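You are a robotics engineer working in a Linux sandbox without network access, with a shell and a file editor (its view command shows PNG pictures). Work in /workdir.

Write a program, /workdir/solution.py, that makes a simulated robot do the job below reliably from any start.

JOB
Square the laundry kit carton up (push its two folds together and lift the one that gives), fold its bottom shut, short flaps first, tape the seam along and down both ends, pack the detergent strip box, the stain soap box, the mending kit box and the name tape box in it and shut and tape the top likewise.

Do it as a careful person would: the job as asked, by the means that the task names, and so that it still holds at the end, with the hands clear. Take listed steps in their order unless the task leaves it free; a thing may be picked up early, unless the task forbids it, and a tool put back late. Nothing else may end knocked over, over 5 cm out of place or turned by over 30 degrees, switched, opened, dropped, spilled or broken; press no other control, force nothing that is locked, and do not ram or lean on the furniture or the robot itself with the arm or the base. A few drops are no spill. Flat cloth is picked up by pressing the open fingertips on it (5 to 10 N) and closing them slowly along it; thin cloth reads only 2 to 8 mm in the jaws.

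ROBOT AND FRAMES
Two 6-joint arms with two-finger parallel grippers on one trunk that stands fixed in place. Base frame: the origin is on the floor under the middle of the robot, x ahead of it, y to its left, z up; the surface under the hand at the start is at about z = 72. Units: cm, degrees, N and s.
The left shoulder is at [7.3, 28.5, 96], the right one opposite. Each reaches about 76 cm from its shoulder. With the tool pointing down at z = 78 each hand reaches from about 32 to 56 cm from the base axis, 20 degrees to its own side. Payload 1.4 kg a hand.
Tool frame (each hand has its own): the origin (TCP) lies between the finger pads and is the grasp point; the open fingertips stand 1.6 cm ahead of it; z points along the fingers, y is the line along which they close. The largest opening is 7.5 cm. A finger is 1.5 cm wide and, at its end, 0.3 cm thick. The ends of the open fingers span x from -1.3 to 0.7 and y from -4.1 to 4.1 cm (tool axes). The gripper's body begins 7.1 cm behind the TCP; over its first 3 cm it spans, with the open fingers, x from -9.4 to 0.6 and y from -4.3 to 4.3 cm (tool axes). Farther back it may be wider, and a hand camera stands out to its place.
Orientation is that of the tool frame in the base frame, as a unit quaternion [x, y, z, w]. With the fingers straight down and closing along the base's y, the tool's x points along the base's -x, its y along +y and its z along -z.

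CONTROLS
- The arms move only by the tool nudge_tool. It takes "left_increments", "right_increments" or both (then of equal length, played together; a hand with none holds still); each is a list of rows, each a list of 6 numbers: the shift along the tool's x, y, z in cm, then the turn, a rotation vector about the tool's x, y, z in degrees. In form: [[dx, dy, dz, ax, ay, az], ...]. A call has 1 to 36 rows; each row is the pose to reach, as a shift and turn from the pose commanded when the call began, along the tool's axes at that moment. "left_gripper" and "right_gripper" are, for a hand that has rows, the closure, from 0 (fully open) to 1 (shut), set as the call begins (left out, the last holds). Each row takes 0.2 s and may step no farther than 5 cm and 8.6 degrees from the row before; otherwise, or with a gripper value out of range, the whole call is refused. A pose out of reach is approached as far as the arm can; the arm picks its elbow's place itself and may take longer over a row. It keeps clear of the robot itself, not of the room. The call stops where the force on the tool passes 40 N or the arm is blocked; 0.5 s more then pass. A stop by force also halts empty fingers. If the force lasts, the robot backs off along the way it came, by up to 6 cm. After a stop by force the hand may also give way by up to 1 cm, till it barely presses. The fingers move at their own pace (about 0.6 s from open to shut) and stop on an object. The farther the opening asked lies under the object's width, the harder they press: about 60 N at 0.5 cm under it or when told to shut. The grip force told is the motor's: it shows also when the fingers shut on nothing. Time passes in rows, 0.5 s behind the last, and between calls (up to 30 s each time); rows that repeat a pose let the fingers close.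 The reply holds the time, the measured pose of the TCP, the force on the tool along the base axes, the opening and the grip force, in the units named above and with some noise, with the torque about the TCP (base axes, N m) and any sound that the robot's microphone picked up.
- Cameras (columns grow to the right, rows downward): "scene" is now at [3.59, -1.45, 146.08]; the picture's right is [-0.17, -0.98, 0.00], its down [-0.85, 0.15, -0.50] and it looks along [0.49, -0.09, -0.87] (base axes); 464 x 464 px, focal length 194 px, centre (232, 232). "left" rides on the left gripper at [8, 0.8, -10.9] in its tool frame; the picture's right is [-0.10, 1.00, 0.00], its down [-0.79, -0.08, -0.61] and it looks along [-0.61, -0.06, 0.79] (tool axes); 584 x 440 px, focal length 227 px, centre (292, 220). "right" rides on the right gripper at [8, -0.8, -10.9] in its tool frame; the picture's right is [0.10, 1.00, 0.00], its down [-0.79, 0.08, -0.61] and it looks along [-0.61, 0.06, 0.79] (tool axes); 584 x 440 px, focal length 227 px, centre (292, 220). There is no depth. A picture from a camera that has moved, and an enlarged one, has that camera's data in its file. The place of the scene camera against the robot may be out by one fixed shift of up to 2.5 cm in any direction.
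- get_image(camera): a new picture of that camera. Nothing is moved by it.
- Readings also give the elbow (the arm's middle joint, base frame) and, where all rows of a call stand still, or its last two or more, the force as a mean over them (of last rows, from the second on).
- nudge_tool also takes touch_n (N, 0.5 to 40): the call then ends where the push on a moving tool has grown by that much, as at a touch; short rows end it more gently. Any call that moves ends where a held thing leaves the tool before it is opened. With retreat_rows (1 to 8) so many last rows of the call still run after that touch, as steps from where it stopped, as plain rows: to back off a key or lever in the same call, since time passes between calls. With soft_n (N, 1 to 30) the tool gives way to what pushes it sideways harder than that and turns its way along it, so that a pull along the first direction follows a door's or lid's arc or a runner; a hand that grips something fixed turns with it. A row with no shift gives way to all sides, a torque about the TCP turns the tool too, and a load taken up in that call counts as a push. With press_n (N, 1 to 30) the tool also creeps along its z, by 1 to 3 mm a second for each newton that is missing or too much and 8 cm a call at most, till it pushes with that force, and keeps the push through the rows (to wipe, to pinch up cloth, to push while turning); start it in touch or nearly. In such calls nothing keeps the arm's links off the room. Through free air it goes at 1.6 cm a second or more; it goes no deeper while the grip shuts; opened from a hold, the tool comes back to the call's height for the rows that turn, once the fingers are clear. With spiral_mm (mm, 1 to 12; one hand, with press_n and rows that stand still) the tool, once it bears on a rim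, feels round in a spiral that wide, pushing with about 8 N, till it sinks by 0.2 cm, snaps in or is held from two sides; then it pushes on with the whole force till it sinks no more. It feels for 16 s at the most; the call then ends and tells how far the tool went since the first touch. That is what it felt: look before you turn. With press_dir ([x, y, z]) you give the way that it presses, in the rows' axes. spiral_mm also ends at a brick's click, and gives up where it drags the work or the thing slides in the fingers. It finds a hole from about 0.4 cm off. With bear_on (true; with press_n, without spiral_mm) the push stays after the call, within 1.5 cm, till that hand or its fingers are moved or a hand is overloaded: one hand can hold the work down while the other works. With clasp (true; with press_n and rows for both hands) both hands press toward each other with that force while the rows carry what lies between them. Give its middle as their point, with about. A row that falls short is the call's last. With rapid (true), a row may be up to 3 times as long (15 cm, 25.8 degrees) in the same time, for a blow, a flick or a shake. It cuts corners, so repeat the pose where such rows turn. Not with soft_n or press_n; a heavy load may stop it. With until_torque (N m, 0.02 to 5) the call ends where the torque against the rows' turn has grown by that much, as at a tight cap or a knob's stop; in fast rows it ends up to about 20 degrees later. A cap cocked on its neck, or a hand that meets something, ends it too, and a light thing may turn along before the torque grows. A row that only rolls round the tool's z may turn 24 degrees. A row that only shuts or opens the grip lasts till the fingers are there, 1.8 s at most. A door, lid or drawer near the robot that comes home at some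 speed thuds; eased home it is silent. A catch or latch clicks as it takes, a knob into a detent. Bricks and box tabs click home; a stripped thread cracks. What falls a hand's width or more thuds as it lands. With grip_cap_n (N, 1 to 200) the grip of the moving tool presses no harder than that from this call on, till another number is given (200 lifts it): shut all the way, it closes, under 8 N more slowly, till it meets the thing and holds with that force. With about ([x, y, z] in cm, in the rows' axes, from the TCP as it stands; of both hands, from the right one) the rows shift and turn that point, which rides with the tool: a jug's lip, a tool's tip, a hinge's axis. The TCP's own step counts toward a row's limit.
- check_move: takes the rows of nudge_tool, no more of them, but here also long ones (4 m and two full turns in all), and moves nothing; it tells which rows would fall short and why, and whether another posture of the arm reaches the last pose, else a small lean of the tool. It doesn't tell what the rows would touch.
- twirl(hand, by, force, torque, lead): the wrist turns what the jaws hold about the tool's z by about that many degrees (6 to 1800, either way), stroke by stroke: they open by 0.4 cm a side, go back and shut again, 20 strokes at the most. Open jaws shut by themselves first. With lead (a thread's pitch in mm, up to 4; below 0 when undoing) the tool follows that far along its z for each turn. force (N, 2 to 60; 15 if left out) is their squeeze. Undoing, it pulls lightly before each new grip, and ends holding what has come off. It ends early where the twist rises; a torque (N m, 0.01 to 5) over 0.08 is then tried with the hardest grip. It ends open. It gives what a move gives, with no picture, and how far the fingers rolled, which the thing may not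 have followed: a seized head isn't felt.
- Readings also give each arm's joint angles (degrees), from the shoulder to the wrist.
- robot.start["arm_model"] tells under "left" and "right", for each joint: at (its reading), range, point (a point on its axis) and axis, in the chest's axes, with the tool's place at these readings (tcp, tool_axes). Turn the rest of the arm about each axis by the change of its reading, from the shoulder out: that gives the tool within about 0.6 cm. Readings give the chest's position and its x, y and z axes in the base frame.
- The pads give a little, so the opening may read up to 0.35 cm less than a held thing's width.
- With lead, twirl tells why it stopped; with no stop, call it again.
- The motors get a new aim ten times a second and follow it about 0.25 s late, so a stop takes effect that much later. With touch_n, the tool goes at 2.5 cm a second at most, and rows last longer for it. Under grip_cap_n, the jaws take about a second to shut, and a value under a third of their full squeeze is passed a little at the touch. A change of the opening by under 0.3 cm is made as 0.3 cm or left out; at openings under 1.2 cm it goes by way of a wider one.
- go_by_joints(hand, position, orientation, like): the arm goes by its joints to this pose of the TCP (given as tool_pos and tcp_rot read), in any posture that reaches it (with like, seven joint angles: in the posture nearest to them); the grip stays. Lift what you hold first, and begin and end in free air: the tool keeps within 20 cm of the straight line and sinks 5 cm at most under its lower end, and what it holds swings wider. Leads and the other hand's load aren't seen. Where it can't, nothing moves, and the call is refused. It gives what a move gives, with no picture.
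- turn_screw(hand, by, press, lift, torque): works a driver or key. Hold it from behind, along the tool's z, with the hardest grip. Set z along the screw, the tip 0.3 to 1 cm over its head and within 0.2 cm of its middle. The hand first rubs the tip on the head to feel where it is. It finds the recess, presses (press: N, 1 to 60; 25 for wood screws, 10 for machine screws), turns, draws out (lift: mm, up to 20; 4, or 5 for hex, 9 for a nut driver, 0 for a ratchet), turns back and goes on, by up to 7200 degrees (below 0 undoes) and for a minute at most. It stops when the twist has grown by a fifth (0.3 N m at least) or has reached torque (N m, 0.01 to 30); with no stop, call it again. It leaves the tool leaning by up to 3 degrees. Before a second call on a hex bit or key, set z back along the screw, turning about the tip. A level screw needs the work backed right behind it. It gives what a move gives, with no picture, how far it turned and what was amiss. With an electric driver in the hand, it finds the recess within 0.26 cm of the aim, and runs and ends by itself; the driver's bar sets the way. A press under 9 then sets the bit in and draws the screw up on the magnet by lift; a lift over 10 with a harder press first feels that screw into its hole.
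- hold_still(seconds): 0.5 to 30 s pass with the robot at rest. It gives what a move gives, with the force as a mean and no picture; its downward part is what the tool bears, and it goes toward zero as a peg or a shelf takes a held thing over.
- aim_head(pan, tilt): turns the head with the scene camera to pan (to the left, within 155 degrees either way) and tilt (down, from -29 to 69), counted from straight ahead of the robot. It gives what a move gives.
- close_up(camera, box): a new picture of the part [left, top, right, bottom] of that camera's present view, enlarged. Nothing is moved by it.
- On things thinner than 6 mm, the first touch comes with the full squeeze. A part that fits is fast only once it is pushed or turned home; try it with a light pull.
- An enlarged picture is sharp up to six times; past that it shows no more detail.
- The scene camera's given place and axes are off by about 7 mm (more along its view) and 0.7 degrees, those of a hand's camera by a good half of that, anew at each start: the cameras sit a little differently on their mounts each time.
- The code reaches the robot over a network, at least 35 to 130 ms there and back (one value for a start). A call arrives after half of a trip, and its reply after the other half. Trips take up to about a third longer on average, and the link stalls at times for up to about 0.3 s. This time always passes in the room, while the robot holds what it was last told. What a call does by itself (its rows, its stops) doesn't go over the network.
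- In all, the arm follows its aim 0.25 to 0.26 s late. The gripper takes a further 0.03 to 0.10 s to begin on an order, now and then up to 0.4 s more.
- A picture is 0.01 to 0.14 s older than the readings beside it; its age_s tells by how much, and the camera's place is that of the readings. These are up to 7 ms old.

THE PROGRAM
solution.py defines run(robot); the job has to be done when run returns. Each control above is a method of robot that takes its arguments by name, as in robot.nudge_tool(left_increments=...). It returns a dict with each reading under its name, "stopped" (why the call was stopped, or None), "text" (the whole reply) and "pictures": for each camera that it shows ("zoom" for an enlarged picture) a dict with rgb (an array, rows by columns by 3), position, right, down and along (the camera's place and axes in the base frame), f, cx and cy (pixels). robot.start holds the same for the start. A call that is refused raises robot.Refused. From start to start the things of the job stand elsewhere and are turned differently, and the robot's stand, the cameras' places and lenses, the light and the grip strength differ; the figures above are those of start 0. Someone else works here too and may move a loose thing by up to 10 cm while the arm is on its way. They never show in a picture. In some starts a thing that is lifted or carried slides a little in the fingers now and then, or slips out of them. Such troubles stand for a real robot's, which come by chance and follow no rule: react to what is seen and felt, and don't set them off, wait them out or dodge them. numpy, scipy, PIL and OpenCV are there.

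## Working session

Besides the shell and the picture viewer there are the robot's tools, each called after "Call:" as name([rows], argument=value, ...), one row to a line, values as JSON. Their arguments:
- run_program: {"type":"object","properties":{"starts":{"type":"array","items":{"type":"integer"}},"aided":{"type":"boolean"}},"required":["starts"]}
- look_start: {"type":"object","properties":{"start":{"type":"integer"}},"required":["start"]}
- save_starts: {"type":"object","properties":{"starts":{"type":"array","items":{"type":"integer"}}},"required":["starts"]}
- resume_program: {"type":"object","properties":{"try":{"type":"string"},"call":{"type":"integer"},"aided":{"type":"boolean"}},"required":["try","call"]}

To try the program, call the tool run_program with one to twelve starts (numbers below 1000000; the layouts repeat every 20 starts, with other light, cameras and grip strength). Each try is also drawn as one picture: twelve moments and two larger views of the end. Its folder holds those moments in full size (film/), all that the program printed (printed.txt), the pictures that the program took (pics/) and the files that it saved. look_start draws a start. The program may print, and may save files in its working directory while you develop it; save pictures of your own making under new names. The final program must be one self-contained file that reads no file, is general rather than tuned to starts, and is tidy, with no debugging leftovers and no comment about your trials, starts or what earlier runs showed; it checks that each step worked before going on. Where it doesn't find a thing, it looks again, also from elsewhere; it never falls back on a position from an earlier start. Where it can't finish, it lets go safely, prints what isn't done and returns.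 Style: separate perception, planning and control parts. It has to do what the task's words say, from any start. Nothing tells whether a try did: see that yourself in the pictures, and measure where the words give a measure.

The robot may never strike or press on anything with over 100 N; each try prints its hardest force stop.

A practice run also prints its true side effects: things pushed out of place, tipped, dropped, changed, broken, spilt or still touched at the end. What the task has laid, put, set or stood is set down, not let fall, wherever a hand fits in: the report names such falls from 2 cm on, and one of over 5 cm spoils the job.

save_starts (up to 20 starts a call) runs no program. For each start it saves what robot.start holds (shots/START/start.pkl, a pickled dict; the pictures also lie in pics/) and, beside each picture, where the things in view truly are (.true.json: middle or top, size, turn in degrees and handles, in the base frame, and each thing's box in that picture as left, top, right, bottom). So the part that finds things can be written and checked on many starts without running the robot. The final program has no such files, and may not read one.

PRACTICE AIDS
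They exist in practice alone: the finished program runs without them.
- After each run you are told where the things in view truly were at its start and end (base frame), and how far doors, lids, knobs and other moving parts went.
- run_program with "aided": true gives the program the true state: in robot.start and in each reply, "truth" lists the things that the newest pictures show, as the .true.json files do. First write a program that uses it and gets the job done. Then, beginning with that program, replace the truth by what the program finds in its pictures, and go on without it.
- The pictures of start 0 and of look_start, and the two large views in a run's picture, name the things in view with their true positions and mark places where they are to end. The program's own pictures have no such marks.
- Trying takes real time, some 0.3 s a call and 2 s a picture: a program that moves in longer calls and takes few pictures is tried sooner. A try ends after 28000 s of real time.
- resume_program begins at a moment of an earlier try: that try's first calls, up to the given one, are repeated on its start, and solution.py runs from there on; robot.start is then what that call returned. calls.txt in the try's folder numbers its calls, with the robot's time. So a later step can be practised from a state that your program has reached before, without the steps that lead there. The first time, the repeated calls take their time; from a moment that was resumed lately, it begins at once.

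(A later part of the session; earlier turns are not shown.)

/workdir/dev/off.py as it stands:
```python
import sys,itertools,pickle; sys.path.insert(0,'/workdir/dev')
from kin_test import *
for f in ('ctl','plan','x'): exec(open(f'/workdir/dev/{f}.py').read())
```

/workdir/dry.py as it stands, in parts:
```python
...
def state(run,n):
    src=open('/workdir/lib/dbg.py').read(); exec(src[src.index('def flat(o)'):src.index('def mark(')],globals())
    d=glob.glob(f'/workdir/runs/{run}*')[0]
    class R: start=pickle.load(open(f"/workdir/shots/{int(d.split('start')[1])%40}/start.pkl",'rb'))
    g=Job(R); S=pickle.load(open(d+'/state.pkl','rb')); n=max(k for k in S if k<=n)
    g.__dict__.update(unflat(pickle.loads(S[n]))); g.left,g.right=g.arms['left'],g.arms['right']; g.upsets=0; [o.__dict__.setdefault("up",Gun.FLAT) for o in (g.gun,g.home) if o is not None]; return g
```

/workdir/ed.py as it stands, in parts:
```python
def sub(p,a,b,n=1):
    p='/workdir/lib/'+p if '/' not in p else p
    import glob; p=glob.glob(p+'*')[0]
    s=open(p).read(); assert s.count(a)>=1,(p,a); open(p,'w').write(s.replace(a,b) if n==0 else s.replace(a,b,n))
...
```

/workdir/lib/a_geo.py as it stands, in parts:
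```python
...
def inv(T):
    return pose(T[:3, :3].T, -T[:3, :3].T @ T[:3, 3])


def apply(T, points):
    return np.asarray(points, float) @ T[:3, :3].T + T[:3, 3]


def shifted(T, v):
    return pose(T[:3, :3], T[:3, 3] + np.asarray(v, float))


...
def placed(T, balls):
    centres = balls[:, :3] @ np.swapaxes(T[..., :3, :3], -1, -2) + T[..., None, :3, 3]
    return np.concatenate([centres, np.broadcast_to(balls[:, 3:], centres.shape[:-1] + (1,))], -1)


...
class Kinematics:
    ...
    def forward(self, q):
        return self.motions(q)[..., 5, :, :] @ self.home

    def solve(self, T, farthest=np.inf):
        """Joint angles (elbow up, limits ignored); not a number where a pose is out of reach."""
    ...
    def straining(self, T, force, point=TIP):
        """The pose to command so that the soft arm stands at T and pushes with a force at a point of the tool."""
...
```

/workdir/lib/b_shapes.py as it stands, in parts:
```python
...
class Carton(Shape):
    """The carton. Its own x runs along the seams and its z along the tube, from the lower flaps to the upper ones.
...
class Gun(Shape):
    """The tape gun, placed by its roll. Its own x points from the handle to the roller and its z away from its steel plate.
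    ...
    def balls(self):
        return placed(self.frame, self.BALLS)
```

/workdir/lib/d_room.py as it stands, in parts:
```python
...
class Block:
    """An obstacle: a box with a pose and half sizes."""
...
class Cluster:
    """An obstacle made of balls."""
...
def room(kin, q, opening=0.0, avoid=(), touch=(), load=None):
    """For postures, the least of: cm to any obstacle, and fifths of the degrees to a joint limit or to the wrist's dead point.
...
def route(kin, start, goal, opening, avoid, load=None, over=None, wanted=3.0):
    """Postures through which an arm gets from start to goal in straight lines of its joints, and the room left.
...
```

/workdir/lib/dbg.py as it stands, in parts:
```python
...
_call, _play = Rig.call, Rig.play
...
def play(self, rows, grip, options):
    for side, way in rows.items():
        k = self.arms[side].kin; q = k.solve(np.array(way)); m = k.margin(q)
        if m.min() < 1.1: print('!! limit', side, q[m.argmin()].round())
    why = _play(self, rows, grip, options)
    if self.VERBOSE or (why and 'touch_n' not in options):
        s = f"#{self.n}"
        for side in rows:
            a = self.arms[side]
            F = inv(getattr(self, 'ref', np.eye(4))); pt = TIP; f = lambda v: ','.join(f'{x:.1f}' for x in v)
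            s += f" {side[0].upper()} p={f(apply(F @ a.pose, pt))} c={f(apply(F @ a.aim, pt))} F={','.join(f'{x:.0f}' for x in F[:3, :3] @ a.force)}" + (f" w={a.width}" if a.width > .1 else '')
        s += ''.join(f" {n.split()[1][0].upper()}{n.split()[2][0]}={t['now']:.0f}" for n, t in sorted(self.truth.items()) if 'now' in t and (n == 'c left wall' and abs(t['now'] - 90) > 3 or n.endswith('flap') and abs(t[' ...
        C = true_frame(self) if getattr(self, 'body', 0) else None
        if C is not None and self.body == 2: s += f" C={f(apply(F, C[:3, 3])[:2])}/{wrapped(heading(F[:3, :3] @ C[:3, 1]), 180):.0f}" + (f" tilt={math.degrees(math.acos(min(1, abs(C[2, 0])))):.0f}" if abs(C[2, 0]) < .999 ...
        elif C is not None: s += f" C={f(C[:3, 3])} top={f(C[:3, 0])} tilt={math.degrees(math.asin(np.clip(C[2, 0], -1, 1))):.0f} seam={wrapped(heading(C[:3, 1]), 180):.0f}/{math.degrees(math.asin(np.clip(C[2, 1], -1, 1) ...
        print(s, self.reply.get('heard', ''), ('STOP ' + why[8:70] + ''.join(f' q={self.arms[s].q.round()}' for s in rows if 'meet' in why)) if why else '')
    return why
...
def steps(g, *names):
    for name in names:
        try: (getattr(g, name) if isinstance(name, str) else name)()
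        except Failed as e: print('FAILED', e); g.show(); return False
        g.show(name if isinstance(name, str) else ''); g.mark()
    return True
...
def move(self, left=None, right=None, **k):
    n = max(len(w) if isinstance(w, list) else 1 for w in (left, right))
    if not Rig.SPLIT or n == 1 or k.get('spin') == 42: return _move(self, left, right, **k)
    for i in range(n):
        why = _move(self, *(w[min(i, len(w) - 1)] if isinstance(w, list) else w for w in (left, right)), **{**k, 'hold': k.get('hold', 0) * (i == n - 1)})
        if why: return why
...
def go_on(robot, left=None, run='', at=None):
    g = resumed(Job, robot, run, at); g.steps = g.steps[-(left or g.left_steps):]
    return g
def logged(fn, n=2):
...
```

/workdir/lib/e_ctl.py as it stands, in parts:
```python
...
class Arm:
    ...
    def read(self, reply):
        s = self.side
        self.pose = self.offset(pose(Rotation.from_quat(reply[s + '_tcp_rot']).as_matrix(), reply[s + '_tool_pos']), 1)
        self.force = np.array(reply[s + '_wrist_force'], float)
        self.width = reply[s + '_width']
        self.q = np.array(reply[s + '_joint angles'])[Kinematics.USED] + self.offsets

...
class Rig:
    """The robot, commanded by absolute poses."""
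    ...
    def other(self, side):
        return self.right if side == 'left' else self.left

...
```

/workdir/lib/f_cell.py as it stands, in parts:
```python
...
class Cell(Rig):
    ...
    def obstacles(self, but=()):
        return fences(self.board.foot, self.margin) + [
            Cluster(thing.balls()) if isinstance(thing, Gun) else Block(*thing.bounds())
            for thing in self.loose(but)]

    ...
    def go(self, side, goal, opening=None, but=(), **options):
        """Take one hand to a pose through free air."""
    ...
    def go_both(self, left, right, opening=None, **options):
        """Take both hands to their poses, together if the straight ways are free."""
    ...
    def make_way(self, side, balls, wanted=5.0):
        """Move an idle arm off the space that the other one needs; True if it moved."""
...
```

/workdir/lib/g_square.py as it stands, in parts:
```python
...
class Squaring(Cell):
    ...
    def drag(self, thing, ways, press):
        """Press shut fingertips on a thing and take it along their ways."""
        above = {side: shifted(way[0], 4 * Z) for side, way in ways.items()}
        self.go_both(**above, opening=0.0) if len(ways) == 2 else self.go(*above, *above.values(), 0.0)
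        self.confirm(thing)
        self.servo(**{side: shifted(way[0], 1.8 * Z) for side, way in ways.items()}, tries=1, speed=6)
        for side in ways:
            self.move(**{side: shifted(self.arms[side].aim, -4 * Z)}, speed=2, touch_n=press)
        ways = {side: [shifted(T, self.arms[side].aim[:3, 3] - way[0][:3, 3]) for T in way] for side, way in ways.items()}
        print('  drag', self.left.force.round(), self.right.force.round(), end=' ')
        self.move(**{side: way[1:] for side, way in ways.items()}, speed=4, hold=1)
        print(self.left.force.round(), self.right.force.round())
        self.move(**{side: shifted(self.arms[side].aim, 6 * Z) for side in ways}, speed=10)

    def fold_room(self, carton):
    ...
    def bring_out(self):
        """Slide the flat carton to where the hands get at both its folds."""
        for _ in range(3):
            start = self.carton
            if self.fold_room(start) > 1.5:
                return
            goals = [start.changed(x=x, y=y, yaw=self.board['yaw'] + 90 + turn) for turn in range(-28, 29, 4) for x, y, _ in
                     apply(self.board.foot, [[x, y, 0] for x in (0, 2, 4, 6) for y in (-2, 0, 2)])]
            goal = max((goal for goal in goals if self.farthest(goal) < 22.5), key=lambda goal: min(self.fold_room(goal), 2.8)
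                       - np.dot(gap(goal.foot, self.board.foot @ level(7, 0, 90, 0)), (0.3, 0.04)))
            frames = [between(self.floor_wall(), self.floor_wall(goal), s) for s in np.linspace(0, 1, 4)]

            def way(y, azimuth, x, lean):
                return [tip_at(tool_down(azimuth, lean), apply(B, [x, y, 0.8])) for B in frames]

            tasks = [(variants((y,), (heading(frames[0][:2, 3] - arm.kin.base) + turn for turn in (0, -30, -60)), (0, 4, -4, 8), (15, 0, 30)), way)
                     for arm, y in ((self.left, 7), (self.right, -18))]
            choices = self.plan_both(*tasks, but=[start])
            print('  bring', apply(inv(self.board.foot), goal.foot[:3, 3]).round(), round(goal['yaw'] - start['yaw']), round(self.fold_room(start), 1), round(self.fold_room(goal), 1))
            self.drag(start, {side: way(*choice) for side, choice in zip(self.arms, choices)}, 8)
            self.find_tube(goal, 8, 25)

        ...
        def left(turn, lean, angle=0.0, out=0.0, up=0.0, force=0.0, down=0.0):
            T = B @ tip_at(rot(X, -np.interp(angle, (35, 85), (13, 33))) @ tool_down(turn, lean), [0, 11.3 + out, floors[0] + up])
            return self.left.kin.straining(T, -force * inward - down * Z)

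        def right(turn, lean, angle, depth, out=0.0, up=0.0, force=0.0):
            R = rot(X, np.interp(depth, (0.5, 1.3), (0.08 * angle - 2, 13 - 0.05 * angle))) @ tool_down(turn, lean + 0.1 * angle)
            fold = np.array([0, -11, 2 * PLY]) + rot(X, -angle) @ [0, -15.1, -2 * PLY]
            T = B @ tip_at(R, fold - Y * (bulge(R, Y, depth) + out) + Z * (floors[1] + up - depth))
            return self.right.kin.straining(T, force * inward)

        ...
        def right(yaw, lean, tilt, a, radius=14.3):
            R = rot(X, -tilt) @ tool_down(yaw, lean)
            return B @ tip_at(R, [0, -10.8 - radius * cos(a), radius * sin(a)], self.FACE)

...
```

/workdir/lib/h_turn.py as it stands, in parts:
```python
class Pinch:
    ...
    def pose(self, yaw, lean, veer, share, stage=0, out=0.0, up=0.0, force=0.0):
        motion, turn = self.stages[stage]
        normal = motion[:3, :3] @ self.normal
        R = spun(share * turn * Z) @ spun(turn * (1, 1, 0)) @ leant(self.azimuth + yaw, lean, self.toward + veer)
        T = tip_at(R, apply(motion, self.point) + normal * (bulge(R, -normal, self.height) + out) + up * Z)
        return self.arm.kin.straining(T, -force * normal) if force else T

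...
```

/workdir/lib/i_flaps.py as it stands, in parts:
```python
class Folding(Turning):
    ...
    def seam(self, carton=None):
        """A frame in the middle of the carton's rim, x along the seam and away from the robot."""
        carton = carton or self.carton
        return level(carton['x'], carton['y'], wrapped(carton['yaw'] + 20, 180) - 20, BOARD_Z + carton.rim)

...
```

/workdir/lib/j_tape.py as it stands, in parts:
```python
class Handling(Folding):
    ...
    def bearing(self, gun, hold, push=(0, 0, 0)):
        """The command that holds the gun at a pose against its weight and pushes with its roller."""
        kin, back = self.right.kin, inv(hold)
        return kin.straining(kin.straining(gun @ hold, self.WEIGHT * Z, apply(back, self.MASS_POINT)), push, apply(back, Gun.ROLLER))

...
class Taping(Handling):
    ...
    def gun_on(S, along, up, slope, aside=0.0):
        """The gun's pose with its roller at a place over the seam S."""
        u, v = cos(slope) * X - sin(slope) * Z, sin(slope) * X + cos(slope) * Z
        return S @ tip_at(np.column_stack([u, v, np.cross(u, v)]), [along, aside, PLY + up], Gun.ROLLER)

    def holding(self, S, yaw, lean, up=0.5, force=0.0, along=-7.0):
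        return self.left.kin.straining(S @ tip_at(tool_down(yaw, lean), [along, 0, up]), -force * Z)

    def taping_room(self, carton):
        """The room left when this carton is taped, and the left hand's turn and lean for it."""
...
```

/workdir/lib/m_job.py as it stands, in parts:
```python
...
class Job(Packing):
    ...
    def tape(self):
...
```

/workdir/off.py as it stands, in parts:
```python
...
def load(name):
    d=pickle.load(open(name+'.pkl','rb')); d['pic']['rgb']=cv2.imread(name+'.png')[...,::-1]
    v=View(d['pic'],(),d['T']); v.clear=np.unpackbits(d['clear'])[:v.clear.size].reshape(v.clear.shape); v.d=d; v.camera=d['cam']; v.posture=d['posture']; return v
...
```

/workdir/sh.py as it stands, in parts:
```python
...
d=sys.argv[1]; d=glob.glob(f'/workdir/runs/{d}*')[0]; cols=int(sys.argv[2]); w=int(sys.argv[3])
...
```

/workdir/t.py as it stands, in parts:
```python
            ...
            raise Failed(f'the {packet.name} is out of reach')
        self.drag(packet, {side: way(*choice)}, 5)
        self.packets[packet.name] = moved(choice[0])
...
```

```bash
cd /workdir; cat tr.py; ls runs/126_start36 | grep -v "^v[0-9]"; grep -n -i "left the\|slip\|held thing" runs/126_start36/calls.txt | cut -c1-250 | head; grep -n -i "held thing" runs/126_start38/calls.txt | cut -c1-250; cat runs/126_start36/printed.txt | tail -5; sed -n 1,3p runs/126_start36/calls.txt | cut -c1-300
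```

```text
import pickle,glob,sys
exec(open('/workdir/dry.py').read())
src=open('/workdir/lib/dbg.py').read(); exec(src[src.index('def true_frame'):src.index('def show')])
run,a,b=sys.argv[1],int(sys.argv[2]),int(sys.argv[3]); last=None
for f in sorted(glob.glob(f'/workdir/runs/{run}*/v*s.pkl'),key=lambda f:int(f.split('/v')[-1][:-5])):
    n=int(f.split('/v')[-1][:-5])
    if a<=n<=b:
        d=pickle.load(open(f,'rb'))
        class G: truth=d['truth']
        C=true_frame(G); c=d['carton']
        if C is None: continue
        fl=' '.join(f"{k.split()[1][0].upper()}{k.split()[2][0]}{t['now']:.0f}" for k,t in sorted(G.truth.items()) if k.endswith('flap') and ('top' in k)==(C[2,0]>.5)) if len(sys.argv)>4 else ''
        s=f"{C[0,3]:.1f},{C[1,3]:.1f},{C[2,3]:.0f}/{wrapped(heading(C[:3,1]),180):.0f} {fl} | {c[1][:3]} "+','.join(f'{c[0][k]:.0f}' for k in ('x','y'))+f"/{wrapped(c[0]['yaw'],180):.0f} "+(','.join(f'{c[0][k]:.0f}' for k in ('spread',)+Carton.UPPER) if fl else '')
        if s!=last: print(n,s)
        last=s
calls.txt
film
film.png
log.txt
pics
printed.txt
solution.py
state.pkl
#962 1815s tape_e 36,-8,78/-50 Bt=90 Ft=90 | 37,-8/-51 90,90,90,90,90 rip snap thud
Stopped: it went wrong too often. Not done: tape the top; put the tape gun back.
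1 4.2 s nudge_tool
2 4.2 s get_image
3 7.7 s nudge_tool
```

```bash
cd /workdir; grep -n "slipped" runs/126_start36/log.txt; ls runs/126_start36/pics | head -5;  ls runs/126_start36/pics | wc -l; sed -n 686,965p runs/126_start36/calls.txt | awk '{printf "%s:%s%s ", $1,int($2),substr($4,1,1)}' | fold -w 200; echo; grep -c . runs/126_start36/log.txt; for r in runs/1[0-2]*; do n=$(grep -c "slipped" $r/log.txt 2>/dev/null); [ "$n" != "0" ] && [ -n "$n" ] && echo $r $(grep -c "gun has slipped" $r/log.txt) $(grep -c "box has slipped" $r/log.txt) takes $(grep -c "width" $r/log.txt); done
```

```text
35:the tape gun has slipped out of the fingers; trying again
107:the tape gun has slipped out of the fingers; trying again
125:the tape gun has slipped out of the fingers; trying again
135:the tape gun has slipped out of the fingers; trying again
157:the tape gun has slipped out of the fingers; trying again
000_left.json
000_left.png
000_right.json
000_right.png
000_scene.json
610
686:1326g 687:1333n 688:1336n 689:1336c 690:1336g 691:1336g 692:1337n 693:1338n 694:1340n 695:1342n 696:1344n 697:1345n 698:1349n 699:1354n 700:1356n 701:1356c 702:1356g 703:1356g 704:1361n 705:1364n 
706:1364c 707:1364g 708:1364g 709:1366n 710:1367n 711:1369n 712:1371n 713:1373n 714:1374n 715:1378n 716:1383n 717:1385n 718:1385c 719:1385g 720:1385g 721:1388n 722:1388c 723:1388g 724:1388g 725:1389n 
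726:1392n 727:1395n 728:1399n 729:1400g 730:1400c 731:1405n 732:1405c 733:1405g 734:1405g 735:1407n 736:1408n 737:1410n 738:1412n 739:1415n 740:1417n 741:1419n 742:1420n 743:1421g 744:1421g 745:1426n 
746:1431n 747:1431c 748:1432g 749:1432g 750:1439n 751:1439g 752:1439c 753:1447n 754:1447g 755:1447c 756:1452n 757:1452c 758:1452g 759:1452g 760:1454n 761:1455n 762:1457n 763:1458n 764:1462n 765:1463n 
766:1464n 767:1466n 768:1468n 769:1469n 770:1475n 771:1475g 772:1475c 773:1478n 774:1478c 775:1478g 776:1479n 777:1482n 778:1484n 779:1486n 780:1486g 781:1486c 782:1491n 783:1491c 784:1491g 785:1491g 
786:1493n 787:1494n 788:1496n 789:1497n 790:1503n 791:1507n 792:1509n 793:1513n 794:1514n 795:1516n 796:1517n 797:1518n 798:1519n 799:1520n 800:1521n 801:1527n 802:1530n 803:1533n 804:1539n 805:1542n 
806:1549n 807:1554n 808:1555n 809:1557n 810:1558n 811:1559g 812:1560g 813:1564n 814:1564c 815:1564g 816:1564g 817:1568n 818:1568g 819:1568c 820:1574n 821:1574c 822:1574g 823:1574g 824:1575n 825:1577n 
826:1579n 827:1580n 828:1584n 829:1585n 830:1586n 831:1588n 832:1589n 833:1591n 834:1595n 835:1595g 836:1595c 837:1599n 838:1599c 839:1599g 840:1600n 841:1603n 842:1604n 843:1605n 844:1605g 845:1605c 
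846:1610n 847:1610c 848:1610g 849:1611g 850:1612n 851:1613n 852:1615n 853:1617n 854:1622n 855:1625n 856:1627n 857:1629n 858:1630n 859:1630g 860:1631g 861:1634n 862:1634c 863:1634g 864:1634g 865:1640n 
866:1640g 867:1640c 868:1647n 869:1647g 870:1647c 871:1662n 872:1666n 873:1666g 874:1666c 875:1687n 876:1687c 877:1687g 878:1687g 879:1689n 880:1691n 881:1692n 882:1694n 883:1696n 884:1696n 885:1697g 
886:1698g 887:1701n 888:1702n 889:1702c 890:1703g 891:1703g 892:1707n 893:1707g 894:1707c 895:1711n 896:1711c 897:1711g 898:1711g 899:1712n 900:1713n 901:1714n 902:1716n 903:1718n 904:1723n 905:1724n 
906:1725n 907:1727n 908:1730n 909:1732n 910:1736n 911:1736g 912:1741n 913:1741c 914:1741g 915:1741g 916:1743n 917:1744n 918:1746n 919:1748n 920:1751n 921:1752n 922:1753n 923:1754n 924:1756n 925:1758n 
926:1763n 927:1763g 928:1763c 929:1768n 930:1768c 931:1768g 932:1768g 933:1769n 934:1771n 935:1773n 936:1775n 937:1777n 938:1778n 939:1781n 940:1783n 941:1783c 942:1783g 943:1783g 944:1787n 945:1787c 
946:1787g 947:1787g 948:1789n 949:1792n 950:1794n 951:1798n 952:1798g 953:1798c 954:1803n 955:1803c 956:1803g 957:1803g 958:1805n 959:1806n 960:1808n 961:1810n 962:1815n 963:1817n 964:1818n 965:1819n 
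159
runs/105_start27 1 0 takes 0
runs/113_start31 2 0 takes 0
runs/119_start37 1 0 takes 0
runs/120_start25 1 0 takes 0
runs/120_start27 1 1 takes 0
runs/120_start33 1 0 takes 0
runs/121_start33 1 0 takes 0
runs/124_start33 1 0 takes 7
runs/126_start36 5 0 takes 15
runs/126_start38 1 0 takes 2
runs/126_start39 0 1 takes 3
```

```bash
cd /workdir; python3 - <<'E'
import pickle,glob
for f in sorted(glob.glob('/workdir/runs/126_start38/v*.pkl'))[-1:]:
    print(f)
E
ls runs/126_start38 | head -20; ls runs/126_start38/pics | tail -4; cat runs/126_start38/pics/$(ls runs/126_start38/pics | grep json | tail -1) | cut -c1-600; python3 - <<'E'
import pickle
S=pickle.load(open('/workdir/runs/126_start38/state.pkl','rb')); print(sorted(S)); d=pickle.loads(S[max(S)]); print(d['truth'].get('red tape gun'))
S=pickle.load(open('/workdir/runs/126_start36/state.pkl','rb')); print(sorted(S))
E
sed -n 154,200p runs/126_start38/calls.txt | awk '{printf "%s:%s%s ", $1,int($2),substr($4,1,1)}'; cat ed.py; cat sh.py
```

```text
/workdir/runs/126_start38/v224r.pkl
calls.txt
film
film.png
log.txt
pics
printed.txt
solution.py
state.pkl
v000l.pkl
v000l.png
v000r.pkl
v000r.png
v000s.pkl
v000s.png
v002r.pkl
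v002r.png
v004r.pkl
v004r.png
v006r.pkl
v006r.png
260_right.json
260_right.png
263_right.json
263_right.png
{"position": [46.2, -55.02, 105.13], "right": [-0.8414, 0.2515, -0.4782], "down": [-0.2332, 0.6292, 0.7414], "along": [0.4873, 0.7354, -0.4708], "f": 226.7, "cx": 292.0, "cy": 220.0, "age_s": 0.026}
[23, 56, 74, 154, 224]
{'name': 'red tape gun', 'centre': [69.4, -33.1, 76.9], 'size': [30.7, 12.5, 5.8], 'yaw': 169.0, 'tilt': 90, 'foot_top_z': [65.6, 88.3], 'handles': [[78.6, -34.8, 75.2]]}
[23, 56, 75, 158, 238, 434, 485, 503, 534, 557, 579, 601, 623, 686, 962]
154:326g 155:331n 156:332g 157:332c 158:335n 159:335c 160:335g 161:335g 162:337n 163:338n 164:340n 165:342n 166:345n 167:347n 168:348n 169:350n 170:351n 171:353n 172:358n 173:358g 174:358c 175:362n 176:362c 177:362g 178:362g 179:364n 180:365n 181:366n 182:369n 183:371n 184:372n 185:376n 186:377n 187:377c 188:377g 189:377g 190:382n 191:382c 192:382g 193:382g 194:384n 195:387n 196:389n 197:395n 198:395g 199:395c 200:398n def sub(p,a,b,n=1):
    p='/workdir/lib/'+p if '/' not in p else p
    import glob; p=glob.glob(p+'*')[0]
    s=open(p).read(); assert s.count(a)>=1,(p,a); open(p,'w').write(s.replace(a,b) if n==0 else s.replace(a,b,n))
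def cut(p,a,b,new):
    import glob; p=glob.glob('/workdir/lib/'+p+'*')[0]
    s=open(p).read(); i=s.index(a); j=s.index(b,i) if b else len(s); open(p,'w').write(s[:i]+new+s[j:])
import sys,cv2,numpy as np,glob
d=sys.argv[1]; d=glob.glob(f'/workdir/runs/{d}*')[0]; cols=int(sys.argv[2]); w=int(sys.argv[3])
ims=[]
for n in sys.argv[4:]:
    for f in sorted(glob.glob(f'{d}/v{n}*.png')):
        im=cv2.imread(f); im=cv2.resize(im,(w,int(w*im.shape[0]/im.shape[1])),interpolation=cv2.INTER_AREA); cv2.putText(im,f[-8:-4],(3,14),0,.5,(0,255,0),1); ims.append(im)
h=max(i.shape[0] for i in ims); M=np.zeros((h*((len(ims)+cols-1)//cols),w*cols,3),np.uint8)
for j,i in enumerate(ims): M[h*(j//cols):h*(j//cols)+i.shape[0],w*(j%cols):w*(j%cols)+i.shape[1]]=i
cv2.imwrite('/workdir/v/m.png',M)
```

```bash
cd /workdir; python3 - <<'E'
from ed import *
sub('dbg',"""    why = _play(self, rows, grip, options)
""","""    held = self.right.load is not None and isinstance(self.right.held, Gun)
    try: why = _play(self, rows, grip, options)
    finally:
        t = self.truth.get('red tape gun')
        if held and t:
            a, r = self.right, self.reply; F = inv(a.pose @ inv(a.hold)); f = lambda v: ','.join(f'{x:.1f}' for x in v)
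            with open('grip.txt', 'a') as o: o.write(f"#{self.n} {r['t']:.0f}s rows={len(rows.get('right', []))} z={a.pose[2, 3]:.0f} up={f(F[:3, 2])} h={f(apply(F, t['handles'][0]))} c={f(apply(F, t['centre']))} F={f(a.force)} ff={r['right_finger_force']} w={a.width} {r.get('heard', '')} {str(r['stopped'] or '')[:90]}\\n")
""")
sub('g_',"""        for side in ways:
            self.move(**{side: shifted(self.arms[side].aim, -4 * Z)}, speed=2, touch_n=press)
        ways = {side: [shifted(T, self.arms[side].aim[:3, 3] - way[0][:3, 3]) for T in way] for side, way in ways.items()}
        print('  drag', self.left.force.round(), self.right.force.round(), end=' ')
        self.move(**{side: way[1:] for side, way in ways.items()}, speed=4, hold=1)
        print(self.left.force.round(), self.right.force.round())
        self.move(**{side: shifted(self.arms[side].aim, 6 * Z) for side in ways}, speed=10)
""","""        for side, way in ways.items():
            arm = self.arms[side]
            self.move(**{side: shifted(arm.aim, -4 * Z)}, speed=2, touch_n=6)
            ways[side] = [arm.kin.straining(shifted(T, arm.aim[:3, 3] - way[0][:3, 3]), -press * Z) for T in way]
        self.move(**{side: way[0] for side, way in ways.items()}, speed=3, hold=2)
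        print('  drag', self.left.force.round(), self.right.force.round(), end=' ')
        self.move(**{side: way[1:] for side, way in ways.items()}, speed=4, hold=1)
        print(self.left.force.round(), self.right.force.round())
        self.move(**{side: shifted(self.arms[side].pose, 6 * Z) for side in ways}, speed=10)
""")
sub('g_',"""        self.go_both(**above, opening=0.0) if len(ways) == 2 else self.go(*above, *above.values(), 0.0)
""","""        if len(ways) == 2:
            self.go_both(**above, opening=0.0)
        else:
            (side, way), = ways.items()
            kin = self.arms[side].kin
            self.make_way(self.other(side).side, kin.balls(kin.solve(np.array(way))))
            self.go(side, above[side], 0.0)
""")
sub('g_',"for side, choice in zip(self.arms, choices)}, 8)","for side, choice in zip(self.arms, choices)}, 12)")
sub('k_',"self.drag(packet, {side: way(*choice)}, 5)","self.drag(packet, {side: way(*choice)}, 6)")
E
cat > lib/x3.py <<'E'
def run(robot):
    g=go_on(robot,6,'126')
    def work():
        g.steps=g.steps[:1]; g.persist=lambda step,*a: step(*a)
        try: g.tape()
        except Failed as e: print(e)
    logged(work, 1)
E
./mkj x3; python3 sh.py 126_start20 3 420 095 09[6-9] 10[5-9] >/dev/null
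```

```text
(no output)
```

View /workdir/v/m.png

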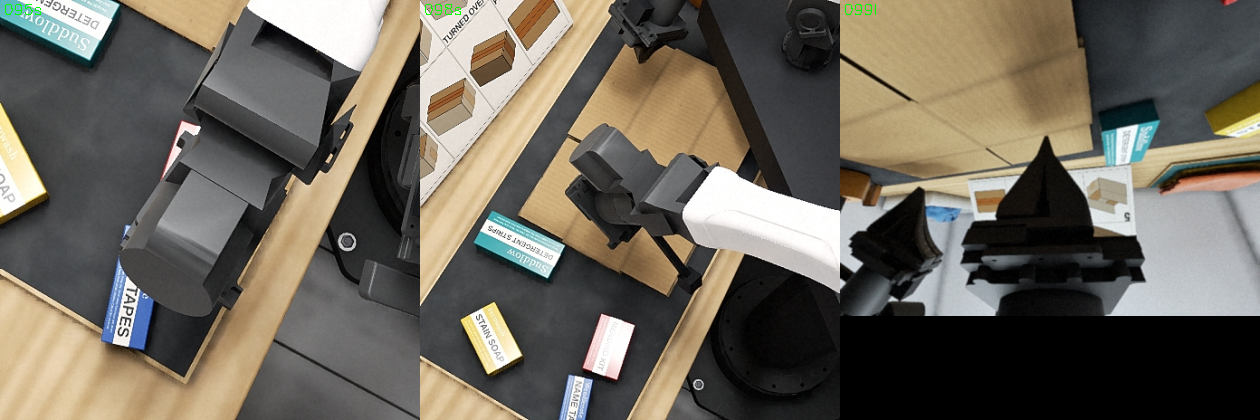

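Call:
resume_program(try="126_start38", call=154, aided=true)

```text
start 38: the program ran to its end; ended at 413 s after 55 calls; force stops 0; side effects: lk carton back bottom is still touched; lk carton front bottom is still touched; picture: runs/127_start38/film.png
truly, at the start (base frame, cm): laundry kit carton middle [39.0, 2.3, 73.1], turned -91.0 degrees; detergent strip box middle [47.8, 25.2, 74.3], turned 122.0 degrees; laundry kit carton inside top [34.5, 2.4, 80.7], turned -91.0 degrees; stain soap box middle [35.4, 25.0, 74.4], turned 117.0 degrees; mending kit box middle [35.3, 35.9, 74.0], turned 173.0 degrees; name tape box middle [27.8, 27.0, 74.1], turned -94.0 degrees; laundry kit carton front bottom flap middle [30.1, 2.4, 73.1], turned to 0.0 degrees (shut 90.0, open 0.0); laundry kit carton back bottom flap middle [29.9, -12.6, 74.0], turned to 0.0 degrees (shut 90.0, open 0.0); laundry kit carton left bottom flap middle [30.5, 5.9, 73.7], turned to 0.0 degrees (shut 90.0, open 0.0); laundry kit carton left wall middle [39.0, 5.8, 73.7], turned to 2.0 degrees (shut 90.0, open 0.0); laundry kit carton back wall middle [38.7, -12.7, 74.0], turned to 178.0 degrees (shut 90.0, open 0.0); black work board middle [39.8, -6.2, 72.4], turned -91.0 degrees; laundry kit carton front top flap middle [47.8, 2.2, 73.1], turned to 0.0 degrees (shut 90.0, open 0.0); laundry kit carton left top flap middle [47.5, 5.7, 73.7], turned to 0.0 degrees (shut 90.0, open 0.0); laundry kit carton back top flap middle [47.6, -12.8, 74.0], turned to 0.0 degrees (shut 90.0, open 0.0); red tape gun middle [39.7, -39.2, 75.8], turned -1.0 degrees
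truly, at the end (base frame, cm): laundry kit carton middle [40.0, -2.8, 85.5], turned 140.0 degrees; detergent strip box middle [47.8, 25.2, 74.3], turned 122.0 degrees; laundry kit carton inside top [35.0, -8.7, 90.0], turned 140.0 degrees; stain soap box middle [35.4, 25.0, 74.4], turned 117.0 degrees; mending kit box middle [35.3, 35.9, 74.0], turned 173.0 degrees; name tape box middle [27.8, 27.0, 74.1], turned -94.0 degrees; laundry kit carton right bottom flap middle [29.5, -3.9, 89.7], turned to 98.4 degrees (shut 90.0, open 0.0); laundry kit carton back bottom flap middle [32.6, -12.0, 91.8], turned to 72.2 degrees (shut 90.0, open 0.0); laundry kit carton front bottom flap middle [37.6, -5.7, 91.5], turned to 77.0 degrees (shut 90.0, open 0.0); laundry kit carton right wall middle [26.5, -1.6, 85.5], turned to 91.0 degrees (shut 90.0, open 0.0); laundry kit carton back wall middle [30.3, -14.7, 85.5], turned to 89.0 degrees (shut 90.0, open 0.0); laundry kit carton left bottom flap middle [40.7, -13.6, 89.7], turned to 98.6 degrees (shut 90.0, open 0.0); laundry kit carton right top flap middle [26.6, -1.6, 77.1], turned to 0.0 degrees (shut 90.0, open 0.0); laundry kit carton left wall middle [43.7, -16.0, 85.5], turned to 91.0 degrees (shut 90.0, open 0.0); laundry kit carton front top flap middle [39.9, -2.8, 76.7], turned to 0.8 degrees (shut 90.0, open 0.0); black work board middle [39.8, -6.2, 72.4], turned -91.0 degrees
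truly, parts that move: laundry kit carton front bottom flap turns from 90 (shut) to 0 (open) degrees: 0 at the start, -37.4 to 90.7 on the way, 77 at the end; laundry kit carton back bottom flap turns from 90 (shut) to 0 (open) degrees: 0 at the start, -36 to 90.7 on the way, 72.2 at the end; laundry kit carton left bottom flap turns from 90 (shut) to 0 (open) degrees: 0 at the start, 0 to 161.9 on the way, 98.6 at the end; laundry kit carton left wall turns from 90 (shut) to 0 (open) degrees: 2 at the start, 2 to 134.5 on the way, 91 at the end; laundry kit carton back wall turns from 90 (shut) to 0 (open) degrees: 178 at the start, 45.5 to 178 on the way, 89 at the end; laundry kit carton front top flap turns from 90 (shut) to 0 (open) degrees: 0 at the start, -0.5 to 4.7 on the way, 0.8 at the end; laundry kit carton left top flap turns from 90 (shut) to 0 (open) degrees: 0 at the start, 0 to 0 on the way, -0 at the end; laundry kit carton back top flap turns from 90 (shut) to 0 (open) degrees: 0 at the start, -0.1 to 1.9 on the way, 1.2 at the end
resumed 126_start38 154 0.0
the tape gun has slipped out of the fingers
```

```bash
cd /workdir; cat runs/127_start38/grip.txt; cat runs/127_start38/log.txt
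```

```text
#165 341s rows=6 z=80 up=0.0,0.0,1.0 h=-13.8,-2.3,2.9 c=-4.5,-0.7,2.7 F=-0.5,0.3,-4.6 ff=50.0 w=2.19  
#166 345s rows=11 z=81 up=-0.0,-0.0,1.0 h=-13.4,-1.7,2.9 c=-4.1,-0.1,2.9 F=-1.1,-0.4,-3.5 ff=49.7 w=2.19  
#167 346s rows=3 z=78 up=-0.0,-0.0,1.0 h=-13.4,-1.8,3.0 c=-4.0,-0.2,2.8 F=0.2,0.0,-3.7 ff=49.8 w=2.19  
#168 347s rows=2 z=77 up=0.0,0.0,1.0 h=-13.4,-1.7,2.9 c=-4.0,-0.1,2.8 F=-0.5,0.1,-4.6 ff=49.8 w=2.19  
#169 349s rows=7 z=75 up=-0.0,-0.0,1.0 h=-13.4,-1.8,2.8 c=-4.0,-0.2,2.8 F=-0.8,1.2,-2.5 ff=50.1 w=2.19  
#208 405s rows=6 z=80 up=0.0,-0.0,1.0 h=-13.6,-1.9,3.1 c=-4.2,-0.1,3.0 F=0.4,0.2,-4.5 ff=49.6 w=2.19  
  tape 36 -9 -42 4.0 [ 43. -33.  47.]
  gun (0, 0, 1) [ 44. -39.  -0.] 3.5 0 [ 43. -33.  47.] [0 0 1]
  width 2.19 [-0.  1.  4.]
  pinch 5.0 3.7 15.6
  pinch 7.3 6.4 15.5
  hold [ 0.  0. 10.]
[ 0.  1. 16.]
  width 2.19 [ 0.  2. -1.]
the tape gun has slipped out of the fingers
```

```bash
cd /workdir; ls runs/127_start38/film runs/126_start38/film; tail -4 runs/127_start38/calls.txt; python3 - <<'E'
import cv2,glob,numpy as np
fs=sorted(glob.glob('/workdir/runs/127_start38/film/*'))[-5:]
ims=[cv2.resize(cv2.imread(f),(520,390)) for f in fs]
ims.append(np.zeros_like(ims[0]))
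cv2.imwrite('/workdir/v/m.png',np.vstack([np.hstack(ims[:3]),np.hstack(ims[3:])]))
E
```

```text
runs/126_start38/film:
00_0s.png
01_24s.png
02_46s.png
03_66s.png
04_93s.png
05_124s.png
06_151s.png
07_194s.png
08_244s.png
09_319s.png
10_378s.png
11_455s.png

runs/127_start38/film:
00_0s.png
01_17s.png
02_46s.png
03_66s.png
04_93s.png
05_117s.png
06_151s.png
07_181s.png
08_230s.png
09_283s.png
10_357s.png
11_413s.png
206 401.6 s nudge_tool
207 403.5 s nudge_tool
208 405.3 s nudge_tool
209 413.3 s nudge_tool
```

View /workdir/v/m.png

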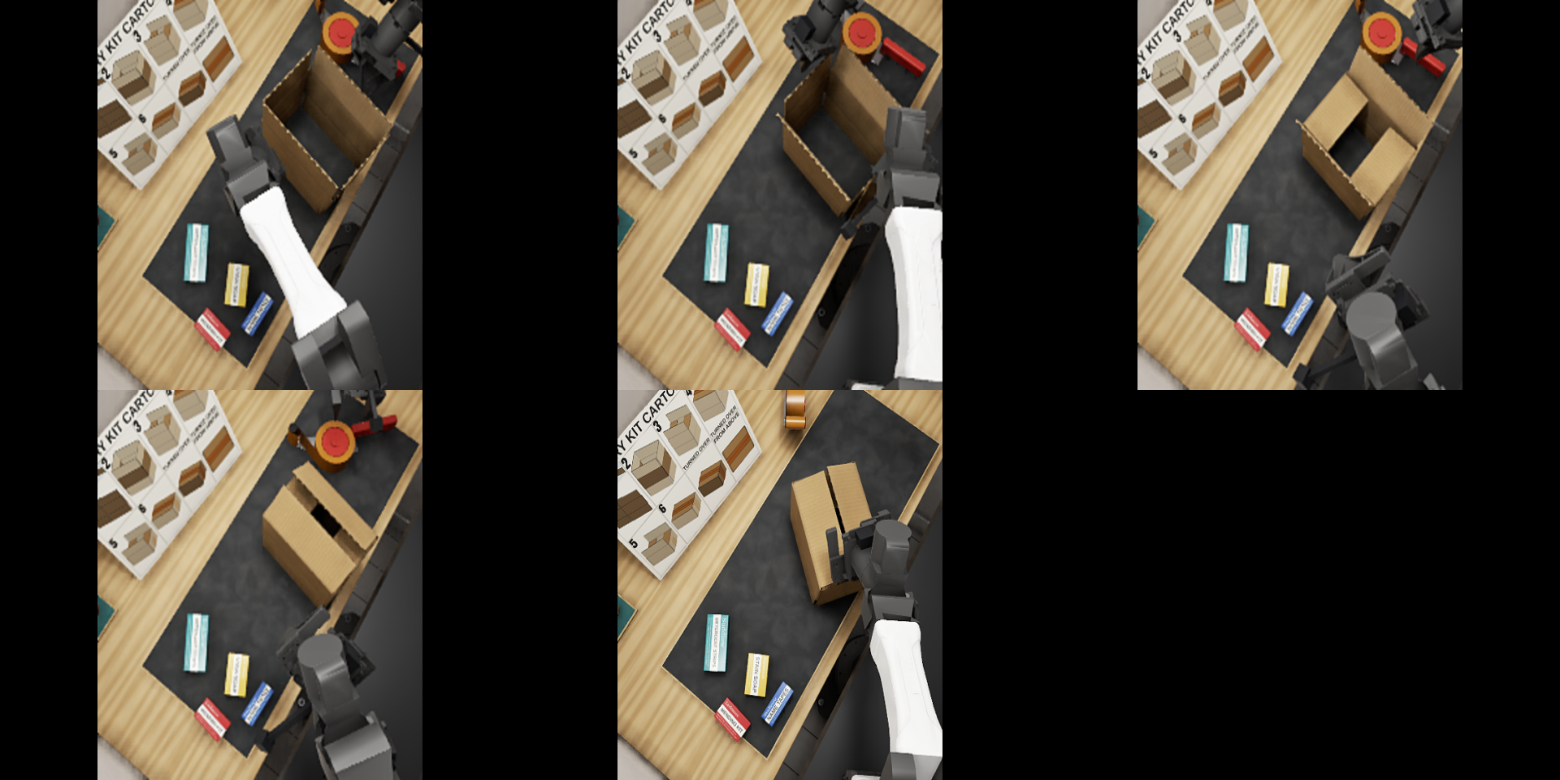

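```bash
cd /workdir; cat > t_route.py <<'E'
exec(open('/workdir/dry.py').read())
def carry_route(g,rack,over=True,show=True):
    arm=g.right; S=g.seam(); load=placed(inv(g.WORKING), Gun.BALLS + [0, 0, 0, 0.7]); g.gun=None
    _,choice=g.taping_room(g.carton); g.left.q=g.left.kin.solve(g.holding(S,*choice,0.5)); g.left.width=7.5
    a=g.bearing(shifted(rack.frame,5*Z),g.WORKING); b=g.bearing(g.gun_on(S,*g.STRIP[0][:3]),g.WORKING)
    avoid = g.obstacles() + [Block(g.board.foot, [60, 60, 0.01]), Cluster(g.left.balls())]
    P,left=route(arm.kin,arm.kin.solve(a),arm.kin.solve(b),2.2,avoid,load,apply(g.board.foot,[0,-25,0]) if over else None)
    print('left',left,'\n',P.round())
    q=np.vstack([np.linspace(x,y,6)[:-1] for x,y in zip(P,P[1:])]+[P[-1:]])
    for qq in q if show else ():
        G=arm.kin.forward(qq)@inv(g.WORKING); c=apply(G,g.MASS_POINT)
        print(apply(inv(g.board.foot),c).round(), 'up',G[2,:3].round(2), round(float(room(arm.kin,qq,2.2,avoid,load=load)),1))
if __name__=='__main__':
    np.set_printoptions(suppress=True)
    g=state('126_start38',154); g.carton=Carton(36,-9,-40,'stilts',**dict.fromkeys(Carton.UPPER,90))
    carry_route(g,Gun(43,-33,47)); carry_route(g,Gun(43,-33,47),False)
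E
python3 t_route.py
```

```text
left 3.0 
 [[-39.  28. 123.  27.  62.  94.]
 [-38.  11. 106.  35.  71.  32.]
 [-21.  16.  92.  43.  64.  -9.]
 [  1.   7.  74.  38.  50. -34.]]
[  3. -28.   9.] up [ 0.06 -0.    1.  ] 3.9
[  3. -28.  11.] up [ 0.   -0.19  0.98] 3.9
[  2. -29.  12.] up [-0.1  -0.34  0.93] 3.9
[  1. -31.  14.] up [-0.25 -0.45  0.86] 3.6
[ -0. -32.  15.] up [-0.41 -0.5   0.76] 3.1
[ -1. -35.  16.] up [-0.58 -0.48  0.66] 4.1
[ -1. -34.  16.] up [-0.63 -0.46  0.62] 3.5
[ -1. -34.  17.] up [-0.68 -0.44  0.59] 4.0
[  0. -33.  17.] up [-0.73 -0.4   0.55] 4.4
[  1. -33.  17.] up [-0.77 -0.36  0.52] 5.1
[  2. -32.  17.] up [-0.82 -0.31  0.49] 5.8
[  5. -30.  20.] up [-0.9  -0.24  0.37] 4.9
[  8. -27.  24.] up [-0.95 -0.15  0.26] 5.0
[ 11. -24.  28.] up [-0.99 -0.04  0.14] 5.7
[ 13. -20.  33.] up [-0.99  0.09  0.04] 6.5
[ 14. -16.  38.] up [-0.97  0.24 -0.05] 6.0
left 3.0 
 [[-39.  28. 123.  27.  62.  94.]
 [-24.  21.  98.  28.  58.  66.]
 [-12.  11.  81.  32.  50.  19.]
 [  1.   7.  74.  38.  50. -34.]]
[  3. -28.   9.] up [ 0.06 -0.    1.  ] 3.9
[  5. -28.  12.] up [ 0.07 -0.16  0.99] 4.0
[  7. -27.  14.] up [ 0.05 -0.31  0.95] 4.2
[  8. -25.  17.] up [ 0.01 -0.45  0.89] 4.5
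[ 10. -24.  20.] up [-0.05 -0.58  0.81] 4.8
[ 11. -23.  23.] up [-0.13 -0.68  0.72] 5.2
[ 10. -21.  24.] up [-0.25 -0.75  0.61] 4.3
[ 10. -20.  26.] up [-0.38 -0.78  0.49] 3.6
[ 10. -20.  28.] up [-0.52 -0.77  0.36] 3.4
[ 10. -19.  30.] up [-0.66 -0.72  0.24] 3.7
[ 10. -18.  32.] up [-0.78 -0.62  0.12] 4.5
[ 10. -18.  33.] up [-0.88 -0.47  0.06] 3.8
[ 11. -18.  33.] up [-0.95 -0.31  0.01] 3.0
[ 12. -18.  34.] up [-0.99 -0.13 -0.03] 3.9
[ 13. -17.  36.] up [-1.    0.05 -0.04] 6.0
[ 14. -16.  38.] up [-0.97  0.24 -0.05] 6.0
```

```bash
cd /workdir; cat > lib/x3.py <<'E'
def run(robot):
    g=go_on(robot,6,'126')
    def follow(self, side, postures, goal, **options):
        kin, way = self.arms[side].kin, []
        for a, b in zip(postures, postures[1:]):
            way += list(kin.forward(np.linspace(a, b, int(np.abs(b - a).max() / 5.5) + 2)[1:]))
        way = way[:-1] + [goal]
        if self.arms[side].load is None or self.arms[side].hold is not self.WORKING:
            return self.move(**{side: way}, **{'speed': 22, 'spin': 42, **options})
        for i in range(0, len(way), 3):
            try: why = self.move(**{side: way[i:i+3]}, **{'speed': 22, 'spin': 42, **options})
            finally: print('part', i, len(way), self.n, self.reply['t'], self.right.pose[:3,3].round(), self.right.force, self.reply['right_torque'], self.right.width, self.reply['stopped'])
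            if why: return why
    Rig.follow=follow
    def work():
        g.steps=g.steps[:1]; g.persist=lambda step,*a: step(*a)
        try: g.tape()
        except Failed as e: print(e)
    logged(work, 1)
E
./mkj x3
```

```text
(no output)
```

Call:
resume_program(try="126_start38", call=154, aided=true)

```text
start 38: the program ran to its end; ended at 655 s after 192 calls; force stops 0; side effects: none; picture: runs/128_start38/film.png
truly, at the start (base frame, cm): laundry kit carton middle [39.0, 2.3, 73.1], turned -91.0 degrees; detergent strip box middle [47.8, 25.2, 74.3], turned 122.0 degrees; laundry kit carton inside top [34.5, 2.4, 80.7], turned -91.0 degrees; stain soap box middle [35.4, 25.0, 74.4], turned 117.0 degrees; mending kit box middle [35.3, 35.9, 74.0], turned 173.0 degrees; name tape box middle [27.8, 27.0, 74.1], turned -94.0 degrees; laundry kit carton front bottom flap middle [30.1, 2.4, 73.1], turned to 0.0 degrees (shut 90.0, open 0.0); laundry kit carton back bottom flap middle [29.9, -12.6, 74.0], turned to 0.0 degrees (shut 90.0, open 0.0); laundry kit carton left bottom flap middle [30.5, 5.9, 73.7], turned to 0.0 degrees (shut 90.0, open 0.0); laundry kit carton left wall middle [39.0, 5.8, 73.7], turned to 2.0 degrees (shut 90.0, open 0.0); laundry kit carton back wall middle [38.7, -12.7, 74.0], turned to 178.0 degrees (shut 90.0, open 0.0); black work board middle [39.8, -6.2, 72.4], turned -91.0 degrees; laundry kit carton front top flap middle [47.8, 2.2, 73.1], turned to 0.0 degrees (shut 90.0, open 0.0); laundry kit carton left top flap middle [47.5, 5.7, 73.7], turned to 0.0 degrees (shut 90.0, open 0.0); laundry kit carton back top flap middle [47.6, -12.8, 74.0], turned to 0.0 degrees (shut 90.0, open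 0.0); red tape gun middle [39.7, -39.2, 75.8], turned -1.0 degrees
truly, at the end (base frame, cm): laundry kit carton middle [30.3, -15.2, 85.5], turned -41.0 degrees; detergent strip box middle [47.8, 25.1, 74.3], turned 122.0 degrees; laundry kit carton inside top [35.3, -9.5, 90.0], turned -41.0 degrees; stain soap box middle [35.4, 24.9, 74.4], turned 118.0 degrees; mending kit box middle [35.4, 35.8, 74.0], turned 173.0 degrees; name tape box middle [27.8, 26.9, 74.1], turned -94.0 degrees; laundry kit carton front bottom flap middle [32.8, -12.3, 90.6], turned to 90.8 degrees (shut 90.0, open 0.0); laundry kit carton left bottom flap middle [29.7, -4.4, 89.7], turned to 98.5 degrees (shut 90.0, open 0.0); laundry kit carton right bottom flap middle [40.8, -14.3, 89.7], turned to 98.4 degrees (shut 90.0, open 0.0); laundry kit carton back bottom flap middle [37.7, -6.4, 90.6], turned to 90.7 degrees (shut 90.0, open 0.0); laundry kit carton left wall middle [26.9, -2.0, 85.5], turned to 90.8 degrees (shut 90.0, open 0.0); laundry kit carton right wall middle [43.7, -16.7, 85.5], turned to 90.8 degrees (shut 90.0, open 0.0); laundry kit carton front top flap middle [30.3, -15.1, 76.7], turned to 1.7 degrees (shut 90.0, open 0.0); laundry kit carton back wall middle [40.2, -3.5, 85.5], turned to 89.2 degrees (shut 90.0, open 0.0); laundry kit carton left top flap middle [26.9, -2.0, 77.1], turned to -0.0 degrees (shut 90.0, open 0.0); laundry kit carton right top flap middle [43.6, -16.8, 77.1], turned to 0.0 degrees (shut 90.0, open 0.0)
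truly, parts that move: laundry kit carton front bottom flap turns from 90 (shut) to 0 (open) degrees: 0 at the start, 0 to 90.8 on the way, 90.8 at the end; laundry kit carton back bottom flap turns from 90 (shut) to 0 (open) degrees: 0 at the start, 0 to 90.8 on the way, 90.7 at the end; laundry kit carton left bottom flap turns from 90 (shut) to 0 (open) degrees: 0 at the start, 0 to 98.6 on the way, 98.5 at the end; laundry kit carton left wall turns from 90 (shut) to 0 (open) degrees: 2 at the start, 2 to 91.8 on the way, 90.8 at the end; laundry kit carton back wall turns from 90 (shut) to 0 (open) degrees: 178 at the start, 88.2 to 178 on the way, 89.2 at the end; laundry kit carton front top flap turns from 90 (shut) to 0 (open) degrees: 0 at the start, -0.1 to 3 on the way, 1.7 at the end; laundry kit carton left top flap turns from 90 (shut) to 0 (open) degrees: 0 at the start, 0 to 0 on the way, -0 at the end; laundry kit carton back top flap turns from 90 (shut) to 0 (open) degrees: 0 at the start, -0.5 to 1.7 on the way, 0.3 at the end
resumed 126_start38 154 0.0
  taped 9 9
```

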